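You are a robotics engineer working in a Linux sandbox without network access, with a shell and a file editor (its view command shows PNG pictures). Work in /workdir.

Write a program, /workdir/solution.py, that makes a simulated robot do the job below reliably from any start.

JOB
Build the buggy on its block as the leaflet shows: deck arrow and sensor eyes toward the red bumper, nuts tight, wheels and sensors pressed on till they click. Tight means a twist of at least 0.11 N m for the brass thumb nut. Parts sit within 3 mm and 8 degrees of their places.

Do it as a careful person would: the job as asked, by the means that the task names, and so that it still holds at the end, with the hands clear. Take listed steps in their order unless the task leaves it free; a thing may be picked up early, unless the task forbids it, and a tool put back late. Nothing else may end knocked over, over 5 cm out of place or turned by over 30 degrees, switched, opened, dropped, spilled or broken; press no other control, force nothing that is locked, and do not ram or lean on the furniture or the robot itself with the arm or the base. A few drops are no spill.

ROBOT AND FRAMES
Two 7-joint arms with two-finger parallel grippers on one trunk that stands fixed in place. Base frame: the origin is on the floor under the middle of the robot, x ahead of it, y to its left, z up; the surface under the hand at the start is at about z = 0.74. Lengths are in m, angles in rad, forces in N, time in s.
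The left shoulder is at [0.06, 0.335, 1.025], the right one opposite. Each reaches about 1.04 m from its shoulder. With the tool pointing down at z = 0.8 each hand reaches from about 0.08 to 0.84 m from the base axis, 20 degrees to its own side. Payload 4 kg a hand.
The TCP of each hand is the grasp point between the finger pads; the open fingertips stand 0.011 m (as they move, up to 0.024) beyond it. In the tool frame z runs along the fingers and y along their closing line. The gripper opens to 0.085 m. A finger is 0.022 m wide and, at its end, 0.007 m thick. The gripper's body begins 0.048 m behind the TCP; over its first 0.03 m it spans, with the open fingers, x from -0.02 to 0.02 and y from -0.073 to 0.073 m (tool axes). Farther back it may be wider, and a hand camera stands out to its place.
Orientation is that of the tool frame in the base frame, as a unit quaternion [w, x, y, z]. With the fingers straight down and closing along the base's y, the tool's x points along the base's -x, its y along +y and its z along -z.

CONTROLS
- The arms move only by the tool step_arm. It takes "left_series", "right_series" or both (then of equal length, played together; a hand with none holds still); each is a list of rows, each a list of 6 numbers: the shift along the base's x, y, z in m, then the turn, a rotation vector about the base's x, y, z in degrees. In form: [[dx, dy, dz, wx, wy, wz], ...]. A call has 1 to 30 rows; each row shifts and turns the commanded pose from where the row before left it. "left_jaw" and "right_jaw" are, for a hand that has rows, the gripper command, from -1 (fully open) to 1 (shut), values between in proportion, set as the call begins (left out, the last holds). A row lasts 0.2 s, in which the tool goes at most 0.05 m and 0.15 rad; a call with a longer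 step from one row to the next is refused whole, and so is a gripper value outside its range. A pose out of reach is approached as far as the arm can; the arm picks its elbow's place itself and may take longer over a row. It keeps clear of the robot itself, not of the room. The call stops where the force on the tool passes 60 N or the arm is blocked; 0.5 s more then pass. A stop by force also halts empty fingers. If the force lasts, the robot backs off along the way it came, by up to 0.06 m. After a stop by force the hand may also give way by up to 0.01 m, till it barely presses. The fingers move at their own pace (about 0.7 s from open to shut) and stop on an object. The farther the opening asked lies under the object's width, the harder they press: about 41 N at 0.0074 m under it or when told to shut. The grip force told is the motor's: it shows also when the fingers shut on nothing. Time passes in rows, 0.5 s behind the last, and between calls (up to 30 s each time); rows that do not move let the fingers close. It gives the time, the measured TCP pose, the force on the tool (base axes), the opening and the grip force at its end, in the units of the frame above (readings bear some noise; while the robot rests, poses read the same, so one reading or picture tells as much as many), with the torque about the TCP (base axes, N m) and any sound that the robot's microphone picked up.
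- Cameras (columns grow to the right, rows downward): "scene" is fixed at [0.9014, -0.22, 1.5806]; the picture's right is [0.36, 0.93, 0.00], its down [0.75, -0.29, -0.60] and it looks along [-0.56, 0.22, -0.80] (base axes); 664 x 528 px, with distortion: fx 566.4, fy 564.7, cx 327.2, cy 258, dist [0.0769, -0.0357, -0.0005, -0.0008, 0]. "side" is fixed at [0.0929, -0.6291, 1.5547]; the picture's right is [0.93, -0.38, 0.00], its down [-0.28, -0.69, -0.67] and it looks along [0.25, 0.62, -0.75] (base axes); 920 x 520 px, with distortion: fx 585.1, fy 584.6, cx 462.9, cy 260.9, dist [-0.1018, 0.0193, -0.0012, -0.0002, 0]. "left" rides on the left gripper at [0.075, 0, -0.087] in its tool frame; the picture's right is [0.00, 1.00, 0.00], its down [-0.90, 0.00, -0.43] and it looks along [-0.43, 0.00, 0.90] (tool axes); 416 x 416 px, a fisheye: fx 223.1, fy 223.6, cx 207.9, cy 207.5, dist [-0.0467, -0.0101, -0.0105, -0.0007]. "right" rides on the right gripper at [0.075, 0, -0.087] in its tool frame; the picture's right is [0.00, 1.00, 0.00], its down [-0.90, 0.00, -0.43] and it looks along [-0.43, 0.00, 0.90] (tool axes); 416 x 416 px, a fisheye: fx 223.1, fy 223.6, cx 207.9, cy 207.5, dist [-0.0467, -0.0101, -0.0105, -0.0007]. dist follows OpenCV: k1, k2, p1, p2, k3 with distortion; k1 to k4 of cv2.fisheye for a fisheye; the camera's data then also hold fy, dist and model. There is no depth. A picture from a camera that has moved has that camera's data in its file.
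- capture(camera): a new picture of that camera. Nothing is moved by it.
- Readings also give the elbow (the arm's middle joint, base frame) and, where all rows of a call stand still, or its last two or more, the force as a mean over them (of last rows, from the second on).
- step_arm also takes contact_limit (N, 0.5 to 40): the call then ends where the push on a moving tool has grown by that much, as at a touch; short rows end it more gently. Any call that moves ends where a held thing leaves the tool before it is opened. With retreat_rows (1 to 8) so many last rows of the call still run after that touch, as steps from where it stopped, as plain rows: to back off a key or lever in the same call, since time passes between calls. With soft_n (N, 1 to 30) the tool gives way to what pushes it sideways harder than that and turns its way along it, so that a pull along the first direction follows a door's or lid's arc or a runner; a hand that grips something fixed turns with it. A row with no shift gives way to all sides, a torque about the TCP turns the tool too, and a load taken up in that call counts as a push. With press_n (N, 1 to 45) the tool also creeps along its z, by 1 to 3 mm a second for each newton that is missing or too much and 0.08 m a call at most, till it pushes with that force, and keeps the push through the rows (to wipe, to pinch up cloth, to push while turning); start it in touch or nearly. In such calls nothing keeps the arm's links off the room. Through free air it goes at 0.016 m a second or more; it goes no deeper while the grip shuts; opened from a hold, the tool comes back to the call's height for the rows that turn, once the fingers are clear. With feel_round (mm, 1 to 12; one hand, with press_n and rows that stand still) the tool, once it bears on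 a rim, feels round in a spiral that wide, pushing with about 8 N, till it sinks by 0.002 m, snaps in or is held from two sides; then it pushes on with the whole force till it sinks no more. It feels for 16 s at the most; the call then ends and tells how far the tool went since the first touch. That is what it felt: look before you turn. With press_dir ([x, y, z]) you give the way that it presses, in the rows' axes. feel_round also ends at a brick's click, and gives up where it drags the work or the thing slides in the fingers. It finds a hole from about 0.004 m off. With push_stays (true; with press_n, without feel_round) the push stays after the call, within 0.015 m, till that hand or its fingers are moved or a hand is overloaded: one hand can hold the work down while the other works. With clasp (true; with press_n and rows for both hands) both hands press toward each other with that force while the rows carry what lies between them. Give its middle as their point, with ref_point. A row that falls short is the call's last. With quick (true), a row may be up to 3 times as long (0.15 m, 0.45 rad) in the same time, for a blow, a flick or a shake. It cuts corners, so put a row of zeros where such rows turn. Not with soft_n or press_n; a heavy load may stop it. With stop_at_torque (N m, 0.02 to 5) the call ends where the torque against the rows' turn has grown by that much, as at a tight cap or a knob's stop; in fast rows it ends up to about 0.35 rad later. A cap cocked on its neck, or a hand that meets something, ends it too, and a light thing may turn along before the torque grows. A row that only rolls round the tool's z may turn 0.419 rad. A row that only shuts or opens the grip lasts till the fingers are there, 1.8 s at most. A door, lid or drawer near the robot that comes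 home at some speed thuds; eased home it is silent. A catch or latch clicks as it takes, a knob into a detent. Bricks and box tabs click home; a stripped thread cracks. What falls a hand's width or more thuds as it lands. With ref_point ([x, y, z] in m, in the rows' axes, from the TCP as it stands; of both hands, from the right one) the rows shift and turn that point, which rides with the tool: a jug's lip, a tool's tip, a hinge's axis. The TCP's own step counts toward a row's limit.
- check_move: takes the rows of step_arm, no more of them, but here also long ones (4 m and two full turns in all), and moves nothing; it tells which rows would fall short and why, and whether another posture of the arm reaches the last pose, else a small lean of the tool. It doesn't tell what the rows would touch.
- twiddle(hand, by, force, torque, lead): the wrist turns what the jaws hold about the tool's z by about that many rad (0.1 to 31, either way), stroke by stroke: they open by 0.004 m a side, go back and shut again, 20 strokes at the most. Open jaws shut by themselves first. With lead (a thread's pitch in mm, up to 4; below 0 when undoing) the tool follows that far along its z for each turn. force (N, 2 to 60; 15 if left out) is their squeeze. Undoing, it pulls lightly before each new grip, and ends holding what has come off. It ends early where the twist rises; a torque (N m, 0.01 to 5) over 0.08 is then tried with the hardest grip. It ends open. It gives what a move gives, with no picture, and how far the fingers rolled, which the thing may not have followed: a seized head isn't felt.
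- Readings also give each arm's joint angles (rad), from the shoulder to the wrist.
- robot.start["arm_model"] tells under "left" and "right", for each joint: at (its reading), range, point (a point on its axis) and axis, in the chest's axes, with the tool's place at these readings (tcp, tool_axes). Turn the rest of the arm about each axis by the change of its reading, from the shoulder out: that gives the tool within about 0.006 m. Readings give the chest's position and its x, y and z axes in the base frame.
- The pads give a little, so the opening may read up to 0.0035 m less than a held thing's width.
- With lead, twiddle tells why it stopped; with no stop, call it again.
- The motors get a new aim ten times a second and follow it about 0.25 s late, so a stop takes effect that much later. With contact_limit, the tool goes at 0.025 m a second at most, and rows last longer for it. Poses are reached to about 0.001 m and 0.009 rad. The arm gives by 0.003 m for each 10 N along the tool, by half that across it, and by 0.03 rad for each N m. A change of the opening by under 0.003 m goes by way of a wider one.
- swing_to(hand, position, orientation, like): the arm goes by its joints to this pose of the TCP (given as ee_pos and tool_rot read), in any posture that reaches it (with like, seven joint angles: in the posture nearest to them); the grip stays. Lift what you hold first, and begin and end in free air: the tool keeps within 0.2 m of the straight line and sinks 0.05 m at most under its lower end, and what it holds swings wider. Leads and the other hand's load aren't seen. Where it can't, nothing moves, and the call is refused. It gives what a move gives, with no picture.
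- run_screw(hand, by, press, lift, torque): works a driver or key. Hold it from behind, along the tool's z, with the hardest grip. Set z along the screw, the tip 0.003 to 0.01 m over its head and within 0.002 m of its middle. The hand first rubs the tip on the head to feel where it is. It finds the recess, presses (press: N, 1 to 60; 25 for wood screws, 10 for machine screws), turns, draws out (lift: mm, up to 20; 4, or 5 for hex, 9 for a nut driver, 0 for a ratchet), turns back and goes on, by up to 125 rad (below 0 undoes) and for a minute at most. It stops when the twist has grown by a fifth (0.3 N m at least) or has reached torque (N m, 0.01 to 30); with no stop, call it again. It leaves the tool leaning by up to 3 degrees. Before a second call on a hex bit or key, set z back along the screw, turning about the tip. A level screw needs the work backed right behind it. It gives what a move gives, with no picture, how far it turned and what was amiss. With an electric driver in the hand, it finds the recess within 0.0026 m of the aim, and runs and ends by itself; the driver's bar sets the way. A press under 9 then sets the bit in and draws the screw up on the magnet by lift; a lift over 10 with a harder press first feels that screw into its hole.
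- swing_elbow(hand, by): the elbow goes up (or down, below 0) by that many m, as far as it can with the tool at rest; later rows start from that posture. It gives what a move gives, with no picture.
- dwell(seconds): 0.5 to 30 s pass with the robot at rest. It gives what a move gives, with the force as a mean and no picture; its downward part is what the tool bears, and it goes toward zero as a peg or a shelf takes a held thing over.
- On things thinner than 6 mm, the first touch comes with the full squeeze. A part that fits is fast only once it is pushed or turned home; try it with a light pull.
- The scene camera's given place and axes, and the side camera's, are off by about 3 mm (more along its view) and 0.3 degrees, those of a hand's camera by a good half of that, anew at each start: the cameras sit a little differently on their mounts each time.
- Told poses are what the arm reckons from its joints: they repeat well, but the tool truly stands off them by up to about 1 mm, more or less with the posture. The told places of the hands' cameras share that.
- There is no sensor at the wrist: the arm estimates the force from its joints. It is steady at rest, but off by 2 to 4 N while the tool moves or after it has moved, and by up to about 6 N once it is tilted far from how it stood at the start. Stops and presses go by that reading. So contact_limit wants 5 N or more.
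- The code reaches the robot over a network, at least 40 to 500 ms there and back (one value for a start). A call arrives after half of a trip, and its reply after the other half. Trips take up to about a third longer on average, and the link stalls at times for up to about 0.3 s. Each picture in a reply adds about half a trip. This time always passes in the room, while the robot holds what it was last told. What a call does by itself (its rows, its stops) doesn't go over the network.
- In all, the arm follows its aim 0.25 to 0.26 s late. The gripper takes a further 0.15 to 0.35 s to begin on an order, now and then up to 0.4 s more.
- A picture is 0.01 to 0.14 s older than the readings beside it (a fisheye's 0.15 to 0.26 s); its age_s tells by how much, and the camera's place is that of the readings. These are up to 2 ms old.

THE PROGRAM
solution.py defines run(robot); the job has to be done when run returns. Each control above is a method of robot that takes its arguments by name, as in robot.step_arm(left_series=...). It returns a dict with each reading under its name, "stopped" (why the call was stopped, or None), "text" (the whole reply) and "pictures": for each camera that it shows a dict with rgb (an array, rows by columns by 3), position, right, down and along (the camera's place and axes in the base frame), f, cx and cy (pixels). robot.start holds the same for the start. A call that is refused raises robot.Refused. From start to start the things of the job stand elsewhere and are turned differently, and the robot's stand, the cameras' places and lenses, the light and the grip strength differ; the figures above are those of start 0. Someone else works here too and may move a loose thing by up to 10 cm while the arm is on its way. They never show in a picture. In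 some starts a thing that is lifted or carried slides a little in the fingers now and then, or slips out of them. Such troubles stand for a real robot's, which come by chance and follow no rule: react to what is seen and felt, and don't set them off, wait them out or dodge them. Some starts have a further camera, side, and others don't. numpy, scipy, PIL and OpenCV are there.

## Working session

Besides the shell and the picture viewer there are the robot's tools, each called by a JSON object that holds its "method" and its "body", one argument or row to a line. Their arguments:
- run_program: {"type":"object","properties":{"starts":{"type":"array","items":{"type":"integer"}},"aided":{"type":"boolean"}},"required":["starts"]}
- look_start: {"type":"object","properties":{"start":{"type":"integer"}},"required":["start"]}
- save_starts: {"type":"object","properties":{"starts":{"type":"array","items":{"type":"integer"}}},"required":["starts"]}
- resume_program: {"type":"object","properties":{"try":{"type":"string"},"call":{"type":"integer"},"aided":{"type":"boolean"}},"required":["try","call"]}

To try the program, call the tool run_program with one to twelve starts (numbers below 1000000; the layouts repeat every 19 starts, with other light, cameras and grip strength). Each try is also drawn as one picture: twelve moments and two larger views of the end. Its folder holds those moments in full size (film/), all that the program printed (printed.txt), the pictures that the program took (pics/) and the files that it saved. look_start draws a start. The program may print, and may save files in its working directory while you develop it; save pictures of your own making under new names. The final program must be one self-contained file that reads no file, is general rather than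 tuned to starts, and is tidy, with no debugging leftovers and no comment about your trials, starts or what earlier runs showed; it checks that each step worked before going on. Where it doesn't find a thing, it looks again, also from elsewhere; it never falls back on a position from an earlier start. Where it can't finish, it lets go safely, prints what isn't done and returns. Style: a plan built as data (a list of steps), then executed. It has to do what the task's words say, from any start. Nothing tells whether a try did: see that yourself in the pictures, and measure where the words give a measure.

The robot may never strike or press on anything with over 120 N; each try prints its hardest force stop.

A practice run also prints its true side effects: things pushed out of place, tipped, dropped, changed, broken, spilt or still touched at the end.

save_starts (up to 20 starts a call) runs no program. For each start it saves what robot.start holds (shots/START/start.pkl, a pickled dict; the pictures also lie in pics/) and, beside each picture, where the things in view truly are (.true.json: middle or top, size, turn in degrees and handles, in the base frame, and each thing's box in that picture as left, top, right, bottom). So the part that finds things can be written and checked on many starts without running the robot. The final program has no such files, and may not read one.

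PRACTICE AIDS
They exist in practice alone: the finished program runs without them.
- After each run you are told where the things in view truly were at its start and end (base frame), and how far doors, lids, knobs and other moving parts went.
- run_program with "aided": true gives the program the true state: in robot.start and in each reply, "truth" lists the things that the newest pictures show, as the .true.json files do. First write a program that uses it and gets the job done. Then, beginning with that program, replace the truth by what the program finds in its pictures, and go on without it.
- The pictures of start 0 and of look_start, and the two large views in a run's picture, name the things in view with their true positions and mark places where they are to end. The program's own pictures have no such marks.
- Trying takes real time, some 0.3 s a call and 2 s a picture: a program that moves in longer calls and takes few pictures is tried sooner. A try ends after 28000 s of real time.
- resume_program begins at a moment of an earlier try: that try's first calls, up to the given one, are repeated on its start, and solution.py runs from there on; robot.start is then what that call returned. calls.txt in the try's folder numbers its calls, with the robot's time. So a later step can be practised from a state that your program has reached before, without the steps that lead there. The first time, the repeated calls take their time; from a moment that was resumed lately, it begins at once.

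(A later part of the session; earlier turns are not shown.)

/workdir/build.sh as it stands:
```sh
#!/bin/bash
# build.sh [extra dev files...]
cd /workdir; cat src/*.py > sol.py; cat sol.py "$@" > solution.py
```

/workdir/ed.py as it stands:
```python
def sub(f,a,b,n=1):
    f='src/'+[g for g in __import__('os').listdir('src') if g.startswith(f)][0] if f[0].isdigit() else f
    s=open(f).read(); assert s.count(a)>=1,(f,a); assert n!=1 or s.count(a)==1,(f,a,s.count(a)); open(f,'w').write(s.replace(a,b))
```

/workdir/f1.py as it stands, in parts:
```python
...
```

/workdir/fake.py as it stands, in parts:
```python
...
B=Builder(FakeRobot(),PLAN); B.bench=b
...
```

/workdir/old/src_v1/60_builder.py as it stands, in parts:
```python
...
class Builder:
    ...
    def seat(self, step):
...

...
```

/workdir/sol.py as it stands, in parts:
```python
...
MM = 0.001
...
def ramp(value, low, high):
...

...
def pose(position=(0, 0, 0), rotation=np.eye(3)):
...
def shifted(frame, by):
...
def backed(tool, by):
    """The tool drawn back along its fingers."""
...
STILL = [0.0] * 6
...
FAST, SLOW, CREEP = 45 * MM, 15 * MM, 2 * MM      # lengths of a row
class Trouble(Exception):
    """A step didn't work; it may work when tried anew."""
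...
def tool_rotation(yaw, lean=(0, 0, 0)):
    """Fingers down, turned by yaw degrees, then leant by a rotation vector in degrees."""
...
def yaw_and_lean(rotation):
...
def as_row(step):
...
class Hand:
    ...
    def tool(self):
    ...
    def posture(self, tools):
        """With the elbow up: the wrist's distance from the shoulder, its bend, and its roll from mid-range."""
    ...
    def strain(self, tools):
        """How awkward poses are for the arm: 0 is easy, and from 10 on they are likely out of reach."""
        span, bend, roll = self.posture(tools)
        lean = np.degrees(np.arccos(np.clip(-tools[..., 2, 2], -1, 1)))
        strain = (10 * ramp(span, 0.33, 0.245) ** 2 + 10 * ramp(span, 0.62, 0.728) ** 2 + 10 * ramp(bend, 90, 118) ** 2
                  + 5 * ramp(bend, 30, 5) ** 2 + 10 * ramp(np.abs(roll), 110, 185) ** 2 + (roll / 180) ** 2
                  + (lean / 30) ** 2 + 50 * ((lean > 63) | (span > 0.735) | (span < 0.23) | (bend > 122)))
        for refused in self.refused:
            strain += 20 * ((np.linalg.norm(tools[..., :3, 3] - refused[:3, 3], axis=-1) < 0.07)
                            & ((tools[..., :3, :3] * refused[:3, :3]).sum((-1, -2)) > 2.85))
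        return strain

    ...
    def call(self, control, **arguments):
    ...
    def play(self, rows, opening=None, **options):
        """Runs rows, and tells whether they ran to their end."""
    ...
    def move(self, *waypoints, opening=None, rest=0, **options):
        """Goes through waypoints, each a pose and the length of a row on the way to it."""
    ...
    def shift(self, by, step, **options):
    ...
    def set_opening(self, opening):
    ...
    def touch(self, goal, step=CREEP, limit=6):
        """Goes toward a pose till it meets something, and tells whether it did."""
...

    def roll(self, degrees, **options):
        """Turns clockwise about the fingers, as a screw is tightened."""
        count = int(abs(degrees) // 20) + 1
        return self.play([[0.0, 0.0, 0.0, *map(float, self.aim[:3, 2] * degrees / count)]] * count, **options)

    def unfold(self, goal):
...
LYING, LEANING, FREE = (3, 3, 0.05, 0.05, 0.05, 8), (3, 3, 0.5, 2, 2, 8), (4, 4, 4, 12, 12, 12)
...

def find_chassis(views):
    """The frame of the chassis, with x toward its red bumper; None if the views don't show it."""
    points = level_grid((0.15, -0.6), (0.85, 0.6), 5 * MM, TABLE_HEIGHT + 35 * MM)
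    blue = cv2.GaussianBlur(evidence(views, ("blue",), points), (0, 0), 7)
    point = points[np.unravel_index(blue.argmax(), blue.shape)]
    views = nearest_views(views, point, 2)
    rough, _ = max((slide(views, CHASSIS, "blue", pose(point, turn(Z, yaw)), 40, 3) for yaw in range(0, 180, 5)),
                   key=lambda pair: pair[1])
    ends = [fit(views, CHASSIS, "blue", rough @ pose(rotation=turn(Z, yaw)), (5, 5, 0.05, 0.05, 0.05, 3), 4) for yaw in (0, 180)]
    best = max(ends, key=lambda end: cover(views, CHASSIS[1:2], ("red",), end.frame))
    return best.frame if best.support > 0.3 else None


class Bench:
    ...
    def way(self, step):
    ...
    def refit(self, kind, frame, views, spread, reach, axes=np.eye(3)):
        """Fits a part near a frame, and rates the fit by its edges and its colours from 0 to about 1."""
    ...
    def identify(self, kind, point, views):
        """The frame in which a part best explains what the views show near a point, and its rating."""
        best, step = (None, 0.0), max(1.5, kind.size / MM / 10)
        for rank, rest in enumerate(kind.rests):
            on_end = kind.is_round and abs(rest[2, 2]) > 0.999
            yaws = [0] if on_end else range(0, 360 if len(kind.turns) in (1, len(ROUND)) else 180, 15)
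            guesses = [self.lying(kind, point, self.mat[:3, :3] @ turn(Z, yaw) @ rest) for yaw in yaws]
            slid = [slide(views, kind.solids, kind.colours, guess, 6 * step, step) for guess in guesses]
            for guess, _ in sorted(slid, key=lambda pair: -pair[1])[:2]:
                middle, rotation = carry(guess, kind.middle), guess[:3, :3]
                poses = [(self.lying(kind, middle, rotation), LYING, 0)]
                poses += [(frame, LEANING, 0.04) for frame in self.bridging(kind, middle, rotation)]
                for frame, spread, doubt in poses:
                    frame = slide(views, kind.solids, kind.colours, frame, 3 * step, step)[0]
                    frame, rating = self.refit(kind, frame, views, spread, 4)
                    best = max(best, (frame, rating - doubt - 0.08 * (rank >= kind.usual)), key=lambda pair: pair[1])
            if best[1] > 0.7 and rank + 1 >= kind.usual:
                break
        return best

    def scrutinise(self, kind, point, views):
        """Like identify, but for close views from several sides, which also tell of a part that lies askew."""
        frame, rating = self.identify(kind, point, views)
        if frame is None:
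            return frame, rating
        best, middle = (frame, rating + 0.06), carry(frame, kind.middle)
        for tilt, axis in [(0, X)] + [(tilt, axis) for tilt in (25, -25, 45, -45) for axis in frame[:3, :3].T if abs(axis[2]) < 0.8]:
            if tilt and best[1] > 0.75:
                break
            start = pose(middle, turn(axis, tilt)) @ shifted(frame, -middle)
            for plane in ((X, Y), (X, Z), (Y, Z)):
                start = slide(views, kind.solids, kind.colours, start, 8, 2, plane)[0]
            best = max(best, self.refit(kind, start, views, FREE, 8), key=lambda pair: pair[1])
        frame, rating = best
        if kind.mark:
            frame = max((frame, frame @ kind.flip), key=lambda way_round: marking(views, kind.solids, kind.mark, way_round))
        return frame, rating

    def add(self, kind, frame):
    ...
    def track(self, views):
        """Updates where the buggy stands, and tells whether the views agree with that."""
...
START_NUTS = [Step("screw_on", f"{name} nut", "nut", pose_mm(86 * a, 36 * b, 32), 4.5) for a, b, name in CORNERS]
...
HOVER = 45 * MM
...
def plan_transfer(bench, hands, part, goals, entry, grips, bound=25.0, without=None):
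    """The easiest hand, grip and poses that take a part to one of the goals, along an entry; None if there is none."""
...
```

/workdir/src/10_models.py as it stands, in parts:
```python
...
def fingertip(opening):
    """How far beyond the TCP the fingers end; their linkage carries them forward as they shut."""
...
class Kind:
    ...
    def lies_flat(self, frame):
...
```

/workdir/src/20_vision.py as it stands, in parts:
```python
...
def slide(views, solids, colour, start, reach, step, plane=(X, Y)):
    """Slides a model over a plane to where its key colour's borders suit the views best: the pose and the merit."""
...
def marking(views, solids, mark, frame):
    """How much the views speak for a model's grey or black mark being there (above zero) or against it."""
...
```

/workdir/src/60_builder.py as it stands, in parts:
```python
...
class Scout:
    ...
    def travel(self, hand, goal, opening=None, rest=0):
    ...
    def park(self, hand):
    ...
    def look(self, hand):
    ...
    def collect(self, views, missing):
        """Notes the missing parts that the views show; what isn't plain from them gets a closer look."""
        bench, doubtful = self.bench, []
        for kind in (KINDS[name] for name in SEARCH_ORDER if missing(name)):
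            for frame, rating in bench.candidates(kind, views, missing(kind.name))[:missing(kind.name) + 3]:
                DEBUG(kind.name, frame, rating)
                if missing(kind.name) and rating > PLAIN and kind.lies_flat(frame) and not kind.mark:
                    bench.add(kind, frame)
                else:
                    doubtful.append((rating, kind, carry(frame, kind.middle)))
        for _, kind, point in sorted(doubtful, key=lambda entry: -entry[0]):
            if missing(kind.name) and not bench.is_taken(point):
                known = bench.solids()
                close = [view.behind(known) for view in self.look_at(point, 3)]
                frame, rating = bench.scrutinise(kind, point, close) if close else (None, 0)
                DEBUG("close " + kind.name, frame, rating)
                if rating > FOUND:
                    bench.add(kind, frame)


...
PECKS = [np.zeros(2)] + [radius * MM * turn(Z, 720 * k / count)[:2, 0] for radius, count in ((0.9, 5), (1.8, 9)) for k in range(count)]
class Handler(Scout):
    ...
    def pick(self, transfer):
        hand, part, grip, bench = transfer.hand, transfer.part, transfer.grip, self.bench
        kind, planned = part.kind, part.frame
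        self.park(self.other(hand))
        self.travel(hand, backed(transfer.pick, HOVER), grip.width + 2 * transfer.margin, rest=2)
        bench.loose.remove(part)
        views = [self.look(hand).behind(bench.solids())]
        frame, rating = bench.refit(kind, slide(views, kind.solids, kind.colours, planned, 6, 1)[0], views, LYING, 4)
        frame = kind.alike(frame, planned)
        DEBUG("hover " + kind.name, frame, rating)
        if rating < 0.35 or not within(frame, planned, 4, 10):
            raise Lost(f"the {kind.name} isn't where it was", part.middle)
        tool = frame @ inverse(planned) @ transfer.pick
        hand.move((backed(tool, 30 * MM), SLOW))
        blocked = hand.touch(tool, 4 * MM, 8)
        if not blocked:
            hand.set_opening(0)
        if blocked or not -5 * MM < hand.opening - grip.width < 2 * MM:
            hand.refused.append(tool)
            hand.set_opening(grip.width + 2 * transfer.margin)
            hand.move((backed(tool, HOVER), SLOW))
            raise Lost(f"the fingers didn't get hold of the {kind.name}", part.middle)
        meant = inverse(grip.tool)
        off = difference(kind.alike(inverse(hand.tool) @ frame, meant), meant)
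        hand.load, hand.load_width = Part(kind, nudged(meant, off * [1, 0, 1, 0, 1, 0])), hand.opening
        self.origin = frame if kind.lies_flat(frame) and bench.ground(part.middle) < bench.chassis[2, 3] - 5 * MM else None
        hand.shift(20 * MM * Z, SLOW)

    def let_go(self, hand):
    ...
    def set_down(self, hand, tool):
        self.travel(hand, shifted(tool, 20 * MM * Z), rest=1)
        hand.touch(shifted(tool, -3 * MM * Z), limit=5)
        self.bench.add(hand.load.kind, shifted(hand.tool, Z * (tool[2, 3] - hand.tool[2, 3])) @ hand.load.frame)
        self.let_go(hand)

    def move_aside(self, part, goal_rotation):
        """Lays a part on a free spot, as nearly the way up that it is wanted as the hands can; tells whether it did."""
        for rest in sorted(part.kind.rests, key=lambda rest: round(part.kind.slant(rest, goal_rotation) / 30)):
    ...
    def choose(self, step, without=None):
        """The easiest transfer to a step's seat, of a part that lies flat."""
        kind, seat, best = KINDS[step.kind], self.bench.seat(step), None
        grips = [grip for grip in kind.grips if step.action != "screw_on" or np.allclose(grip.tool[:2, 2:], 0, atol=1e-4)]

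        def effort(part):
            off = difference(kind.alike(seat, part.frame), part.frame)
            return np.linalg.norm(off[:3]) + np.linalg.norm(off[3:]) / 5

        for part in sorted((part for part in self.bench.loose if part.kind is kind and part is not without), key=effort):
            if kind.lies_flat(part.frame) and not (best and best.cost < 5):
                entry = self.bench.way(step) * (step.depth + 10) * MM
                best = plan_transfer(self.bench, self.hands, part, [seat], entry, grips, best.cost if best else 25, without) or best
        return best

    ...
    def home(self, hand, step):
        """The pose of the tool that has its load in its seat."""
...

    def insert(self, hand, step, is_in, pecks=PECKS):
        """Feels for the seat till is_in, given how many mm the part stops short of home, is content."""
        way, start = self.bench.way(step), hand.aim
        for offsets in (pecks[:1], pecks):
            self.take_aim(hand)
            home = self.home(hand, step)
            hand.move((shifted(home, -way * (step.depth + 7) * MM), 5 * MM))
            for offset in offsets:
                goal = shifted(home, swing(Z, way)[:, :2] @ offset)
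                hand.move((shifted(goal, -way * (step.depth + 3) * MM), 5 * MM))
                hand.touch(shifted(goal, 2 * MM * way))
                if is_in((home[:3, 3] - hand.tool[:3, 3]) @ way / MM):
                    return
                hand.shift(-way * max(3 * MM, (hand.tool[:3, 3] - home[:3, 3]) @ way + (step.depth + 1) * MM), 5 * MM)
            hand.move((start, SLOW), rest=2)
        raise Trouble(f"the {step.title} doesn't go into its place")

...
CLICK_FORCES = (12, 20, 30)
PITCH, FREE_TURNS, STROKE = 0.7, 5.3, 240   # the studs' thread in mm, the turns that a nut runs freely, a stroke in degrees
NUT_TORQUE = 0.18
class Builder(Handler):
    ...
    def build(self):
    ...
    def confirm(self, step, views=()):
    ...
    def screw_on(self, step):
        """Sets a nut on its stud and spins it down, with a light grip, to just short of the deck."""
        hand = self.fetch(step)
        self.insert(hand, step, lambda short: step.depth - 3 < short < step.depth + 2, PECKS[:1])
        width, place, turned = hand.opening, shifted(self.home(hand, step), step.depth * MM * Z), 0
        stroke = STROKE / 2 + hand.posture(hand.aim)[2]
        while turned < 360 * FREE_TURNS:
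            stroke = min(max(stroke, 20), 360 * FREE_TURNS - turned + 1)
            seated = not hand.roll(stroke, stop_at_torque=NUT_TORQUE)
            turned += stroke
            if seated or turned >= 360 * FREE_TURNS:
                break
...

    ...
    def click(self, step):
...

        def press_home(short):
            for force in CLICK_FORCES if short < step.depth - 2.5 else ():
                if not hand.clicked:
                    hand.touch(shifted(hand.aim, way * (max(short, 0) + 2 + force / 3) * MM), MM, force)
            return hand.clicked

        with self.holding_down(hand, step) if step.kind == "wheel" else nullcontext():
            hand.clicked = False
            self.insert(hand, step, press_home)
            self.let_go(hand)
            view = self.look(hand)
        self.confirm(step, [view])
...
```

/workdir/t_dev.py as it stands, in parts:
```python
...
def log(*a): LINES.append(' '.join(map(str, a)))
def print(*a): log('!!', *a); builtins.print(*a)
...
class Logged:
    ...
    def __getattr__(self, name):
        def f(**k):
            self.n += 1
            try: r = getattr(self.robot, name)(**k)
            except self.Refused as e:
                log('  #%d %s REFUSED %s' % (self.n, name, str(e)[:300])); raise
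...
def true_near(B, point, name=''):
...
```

```bash
cd /workdir && python - <<'E'
from ed import sub
sub('40','''            if best[1] > 0.7 and rank + 1 >= kind.usual:
                break
        return best
''','''            if best[1] > 0.7 and rank + 1 >= kind.usual:
                break
        return right_way_round(kind, best[0], views), best[1]
''')
sub('40','''        frame, rating = best
        if kind.mark:
            frame = max((frame, frame @ kind.flip), key=lambda way_round: marking(views, kind.solids, kind.mark, way_round))
        return frame, rating
''','''        return right_way_round(kind, best[0], views), best[1]
''')
sub('40','''def find_chassis(views):''','''def right_way_round(kind, frame, views):
    """The frame or its flipped twin, whichever has the part's mark where the views show it."""
    if frame is None or kind.mark is None:
        return frame
    return max((frame, frame @ kind.flip), key=lambda twin: round(marking(views, kind.solids, kind.mark, twin) / 4))


def find_chassis(views):''')
sub('60','kind.lies_flat(frame) and not kind.mark:','kind.lies_flat(frame) and (kind.is_round or not kind.mark):')
sub('60','''        frame, rating = bench.refit(kind, slide(views, kind.solids, kind.colours, planned, 6, 1)[0], views, LYING, 4)
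''','''        starts = planned, slide(views, kind.solids, kind.colours, planned, 6, 1)[0]
        frame, rating = max((bench.refit(kind, start, views, LYING, 4) for start in starts), key=lambda pair: pair[1])
''')
sub('60','''        def effort(part):''','''        # A wheel is for the hand on its side, as the other one has to hold the buggy down.
        hands = [hand for hand in self.hands if step.kind != "wheel" or hand.side * (seat - self.bench.chassis)[1, 3] > 0]

        def effort(part):''')
sub('60','best = plan_transfer(self.bench, self.hands, part, [seat]','best = plan_transfer(self.bench, hands, part, [seat]')
s=open('src/60_builder.py').read()
a=s.index('        width, place, turned = hand.opening'); b=s.index('        self.let_go(hand)\n        self.confirm(step, [self.look(hand)])\n\n    def tighten')
s=s[:a]+'''        width, place = hand.opening, self.home(hand, step)[:3, 3] + step.depth * MM * Z
        hand.load, turned = None, max(STROKE / 2 + hand.posture(hand.aim)[2], 20)
        hand.roll(turned)
        while turned < 360 * FREE_TURNS and hand.opening > width - 1.6 * MM:
            stroke = min(STROKE, 360 * FREE_TURNS - turned + 1)
            hand.roll(-stroke, width + 7 * MM, place - Z * MM * PITCH * (turned / 360 + 1))
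            turned += stroke if hand.roll(stroke, width - 2 * MM) else 360 * FREE_TURNS
'''+s[b:]
s=s.replace('0.7, 5.3, 240','0.7, 5.3, 270')
s=s.replace('''        def press_home(short):
            for force in CLICK_FORCES if short < step.depth - 2.5 else ():
                if not hand.clicked:
                    hand.touch(shifted(hand.aim, way * (max(short, 0) + 2 + force / 3) * MM), MM, force)
            return hand.clicked
''','''        def press_home(short):
            for force in CLICK_FORCES if short < step.depth - 2.5 else ():
                if not hand.clicked:
                    hand.touch(shifted(hand.aim, way * (max(short, 0) + 2 + force / 3) * MM), MM, force)
                    short = self.shortfall(hand, step)
                if not hand.clicked and short < -3.5 and step.kind == "wheel":
                    hand.shift(-way * 25 * MM, SLOW)
                    hand.load.frame = hand.load.frame @ hand.load.kind.flip
                    raise Trouble("the wheel has its hub on the other side")
            return hand.clicked
''')
s=s.replace('''    def insert(self, hand, step, is_in, pecks=PECKS):
        """Feels for the seat till is_in, given how many mm the part stops short of home, is content."""''','''    def shortfall(self, hand, step):
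        """By how many mm the load is short of its seat."""
        return (self.home(hand, step) - hand.tool)[:3, 3] @ self.bench.way(step) / MM

    def insert(self, hand, step, is_in, pecks=PECKS):
        """Feels for the seat till is_in is content, given the shortfall."""''')
s=s.replace('''                if is_in((home[:3, 3] - hand.tool[:3, 3]) @ way / MM):
                    return
                hand.shift(-way * max(3 * MM, (hand.tool[:3, 3] - home[:3, 3]) @ way + (step.depth + 1) * MM), 5 * MM)''','''                if is_in(self.shortfall(hand, step)):
                    return
                hand.shift(-way * max(3, step.depth + 1 - self.shortfall(hand, step)) * MM, 5 * MM)''')
open('src/60_builder.py','w').write(s)
sub('30','''    def roll(self, degrees, **options):
        """Turns clockwise about the fingers, as a screw is tightened."""
        count = int(abs(degrees) // 20) + 1
        return self.play([[0.0, 0.0, 0.0, *map(float, self.aim[:3, 2] * degrees / count)]] * count, **options)
''','''    def roll(self, degrees, opening=None, position=None):
        """Sets the fingers, turns clockwise about them as a screw is tightened, then goes to a position near by."""
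        count = int(abs(degrees) // 20) + 1
        rows = [STILL] * 3 * (opening is not None) + [as_row(np.r_[0, 0, 0, self.aim[:3, 2] * np.radians(degrees) / count])] * count
        return self.play(rows + ([] if position is None else [as_row(np.r_[position - self.aim[:3, 3], 0, 0, 0])]), opening)
''')
sub('30','''                  + (lean / 30) ** 2 +''','''                  + 3 * ramp(-self.side * tools[..., 1, 3], 0.15, 0.4) + (lean / 30) ** 2 +''')
E
cat > t_main.py <<'E'
plain_main = main
def nut_test(B):
    b=B.bench; step=START_NUTS[0]; h=B.hands[0]
    def tr():
        B.look(h); p=b.seat(step)[:3,3]
        log('NUT', true_near(B,p,'nut'), '|', true_near(B,p,'deck')[-22:], 'tq', np.round(h.reading['right_ft_torque'],3).tolist(), 'hand yaw %.1f'%yaw_and_lean(h.tool[:3,:3])[0])
    over=lambda: pose(b.seat(step)[:3,3]+Z*(fingertip(16*MM)-2*MM), tool_rotation(230))
    B.travel(h,backed(over(),HOVER),24*MM,rest=2); b.track([B.look(h)])
    h.move((backed(over(),20*MM),SLOW)); h.touch(over(),4*MM,8); h.roll(3); tr()
    h.set_opening(0); tr()
    for k in range(7): h.roll(4); tr()
    h.set_opening(22*MM); tr()
    for t in (0.18,0.24,0.3,0.4):
        h.call('twiddle',hand=h.name,by=3,force=15,torque=t,lead=0.1); h.aim=h.tool; tr()
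    h.move((backed(h.aim,HOVER),SLOW)); B.park(h)
def main(B):
    builtins.print('wall', round(time.time()-T0))
    plain_main(B)
    builtins.print('wall', round(time.time()-T0))
    if START_NUTS[1] in B.done and time.time()<T0+LIMIT: nut_test(B)
E
python - <<'E'
from ed import sub
sub('t_dev.py',"            self.n += 1\n","            self.n += 1\n            if time.time() > T0 + LIMIT: raise KeyError('out of real time')\n")
E
cat > devbuild.sh <<'E'
#!/bin/bash
# devbuild.sh LIMIT_MINUTES [extras]
cd /workdir; echo "T0, LIMIT = $(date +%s), $1*60" > t_time.py; shift; ./build.sh t_dev.py t_time.py "$@"; python -c "import solution" && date
E
chmod +x devbuild.sh; ./build.sh; python fake.py | head -16; python f1.py 4
```

```text
[('wheel', '(510.0 -153.8 777.9) yaw 0.38 tilt 89.99'), ('wheel', '(509.7 216.6 777.8) yaw -0.05 tilt 89.99'), ('wheel', '(509.6 311.5 777.8) yaw 0.44 tilt 90.00'), ('wheel', '(510.0 -248.8 777.9) yaw -0.38 tilt 90.00'), ('nut', '(466.8 -275.5 752.9) yaw -89.99 tilt 0.01'), ('nut', '(243.3 -305.6 752.9) yaw -89.99 tilt 0.01'), ('nut', '(596.6 -123.9 744.9) yaw -89.99 tilt 0.01'), ('nut', '(477.4 -352.8 744.9) yaw -89.99 tilt 0.01'), ('scanner', '(224.7 -41.9 756.6) yaw -89.99 tilt 0.00'), ('sonar', '(590.3 -284.4 746.2) yaw 170.40 tilt 53.50')]
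front left nut right 0.3 0.0 [ 597. -124.  766.] y-135 l[-0.  0.] [461. -61. 828.] y-139 l[ 0. -0.] 0.4
front right nut right 0.3 0.0 [ 467. -275.  774.] y-165 l[-0.  0.] [389. -56. 828.] y-139 l[ 0. -0.] 0.5
rear left nut right 0.3 0.0 [ 477. -353.  766.] y-180 l[-0.  0.] [472. 111. 828.] y-139 l[ 0. -0.] 0.3
rear right nut left 4.2 0.0 [ 243. -306.  774.] y105 l[-0.  0.] [400. 116. 828.] y146 l[0. 0.] 0.4
front left wheel right 1.5 0.5 [ 508. -154.  785.] y-180 l[-0. 15.] [497. -38. 794.] y-4 l[ -1. -15.] 1.7
   hold [399.  97. 829.] y-135 l[-32.  -0.] 1.1379789778121205 1.8
front right wheel right 0.1 0.0 [ 510. -249.  784.] y180 l[-0. -0.] [358. -30. 793.] y176 l[ 0. -0.] 0.2
   hold [476.  90. 829.] y180 l[-26.  18.] 1.1399943020552779 0.2
rear left wheel left 2.3 0.0 [511. 217. 784.] y180 l[ 0. 15.] [501.  88. 792.] y0 l[-30. -14.] 1.3
   hold [394.   2. 829.] y-135 l[20.  0.] 0.5465585724968343 2.5
rear right wheel left 0.0 0.0 [510. 311. 784.] y-180 l[ 0. -0.] [366.  93. 793.] y176 l[ 0. -0.] 0.2
   hold [464.  -7. 829.] y135 l[32.  0.] 1.14678857536186 0.2
sonar None
  aside ('right', np.float64(2.225262891390658), '[ 585. -284.  768.] y170 l[ 4. 21.]', '[ 595. -328.  767.] y-120 l[13. -7.]') 0.4752798080444336
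  aside None 0.6137914657592773
START 4 8 0.9106037888553117 0.6
deck 1.1
     (489.8 -252.6 765.9) yaw -90.03 tilt 0.02 0.87 *
motor 3.5
     (521.0 158.6 759.0) yaw -91.08 tilt 0.00 0.83 *
     (467.7 158.7 759.0) yaw -88.87 tilt 179.99 0.8 *
     (521.5 263.9 759.0) yaw 90.77 tilt 179.99 0.79 *
     (468.1 263.7 759.0) yaw 87.92 tilt 0.01 0.76 *
battery 2.5
     (356.8 275.0 757.5) yaw -77.22 tilt 0.00 0.66 *
wheel 3.8
     (609.6 -299.1 777.9) yaw 0.75 tilt 89.99 0.7 *
     (610.2 165.7 777.8) yaw 179.80 tilt 90.00 0.69 *
     (610.0 260.4 777.8) yaw -177.96 tilt 90.00 0.68 *
     (608.9 -204.1 777.9) yaw -0.51 tilt 89.99 0.65 *
scanner 1.6
     (391.2 360.7 749.0) yaw -90.09 tilt 0.00 0.61 
sonar 2.2
     (487.0 -490.2 741.2) yaw 78.20 tilt 90.00 0.47 
     (589.9 47.2 787.0) yaw -29.53 tilt 90.00 0.23 
nut 1.7
     (296.7 178.6 745.0) yaw -90.01 tilt 0.00 0.87 *
     (450.3 -90.6 753.0) yaw -89.80 tilt 0.00 0.86 *
     (566.6 129.4 753.0) yaw -89.95 tilt 0.00 0.79 *
     (395.7 -395.7 745.0) yaw -90.00 tilt 0.00 0.77 *
spacer 2.1
     (357.5 -31.8 759.5) yaw -90.05 tilt 0.00 0.87 *
     (356.5 107.9 759.5) yaw -90.02 tilt 0.00 0.78 *
     (336.8 -221.7 759.5) yaw -90.01 tilt 0.00 0.69 *
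     (296.6 4.2 751.5) yaw -90.01 tilt 0.00 0.63 *
```

```bash
cd /workdir && ./devbuild.sh 70 t_main.py
```

```text
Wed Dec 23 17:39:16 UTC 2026
```

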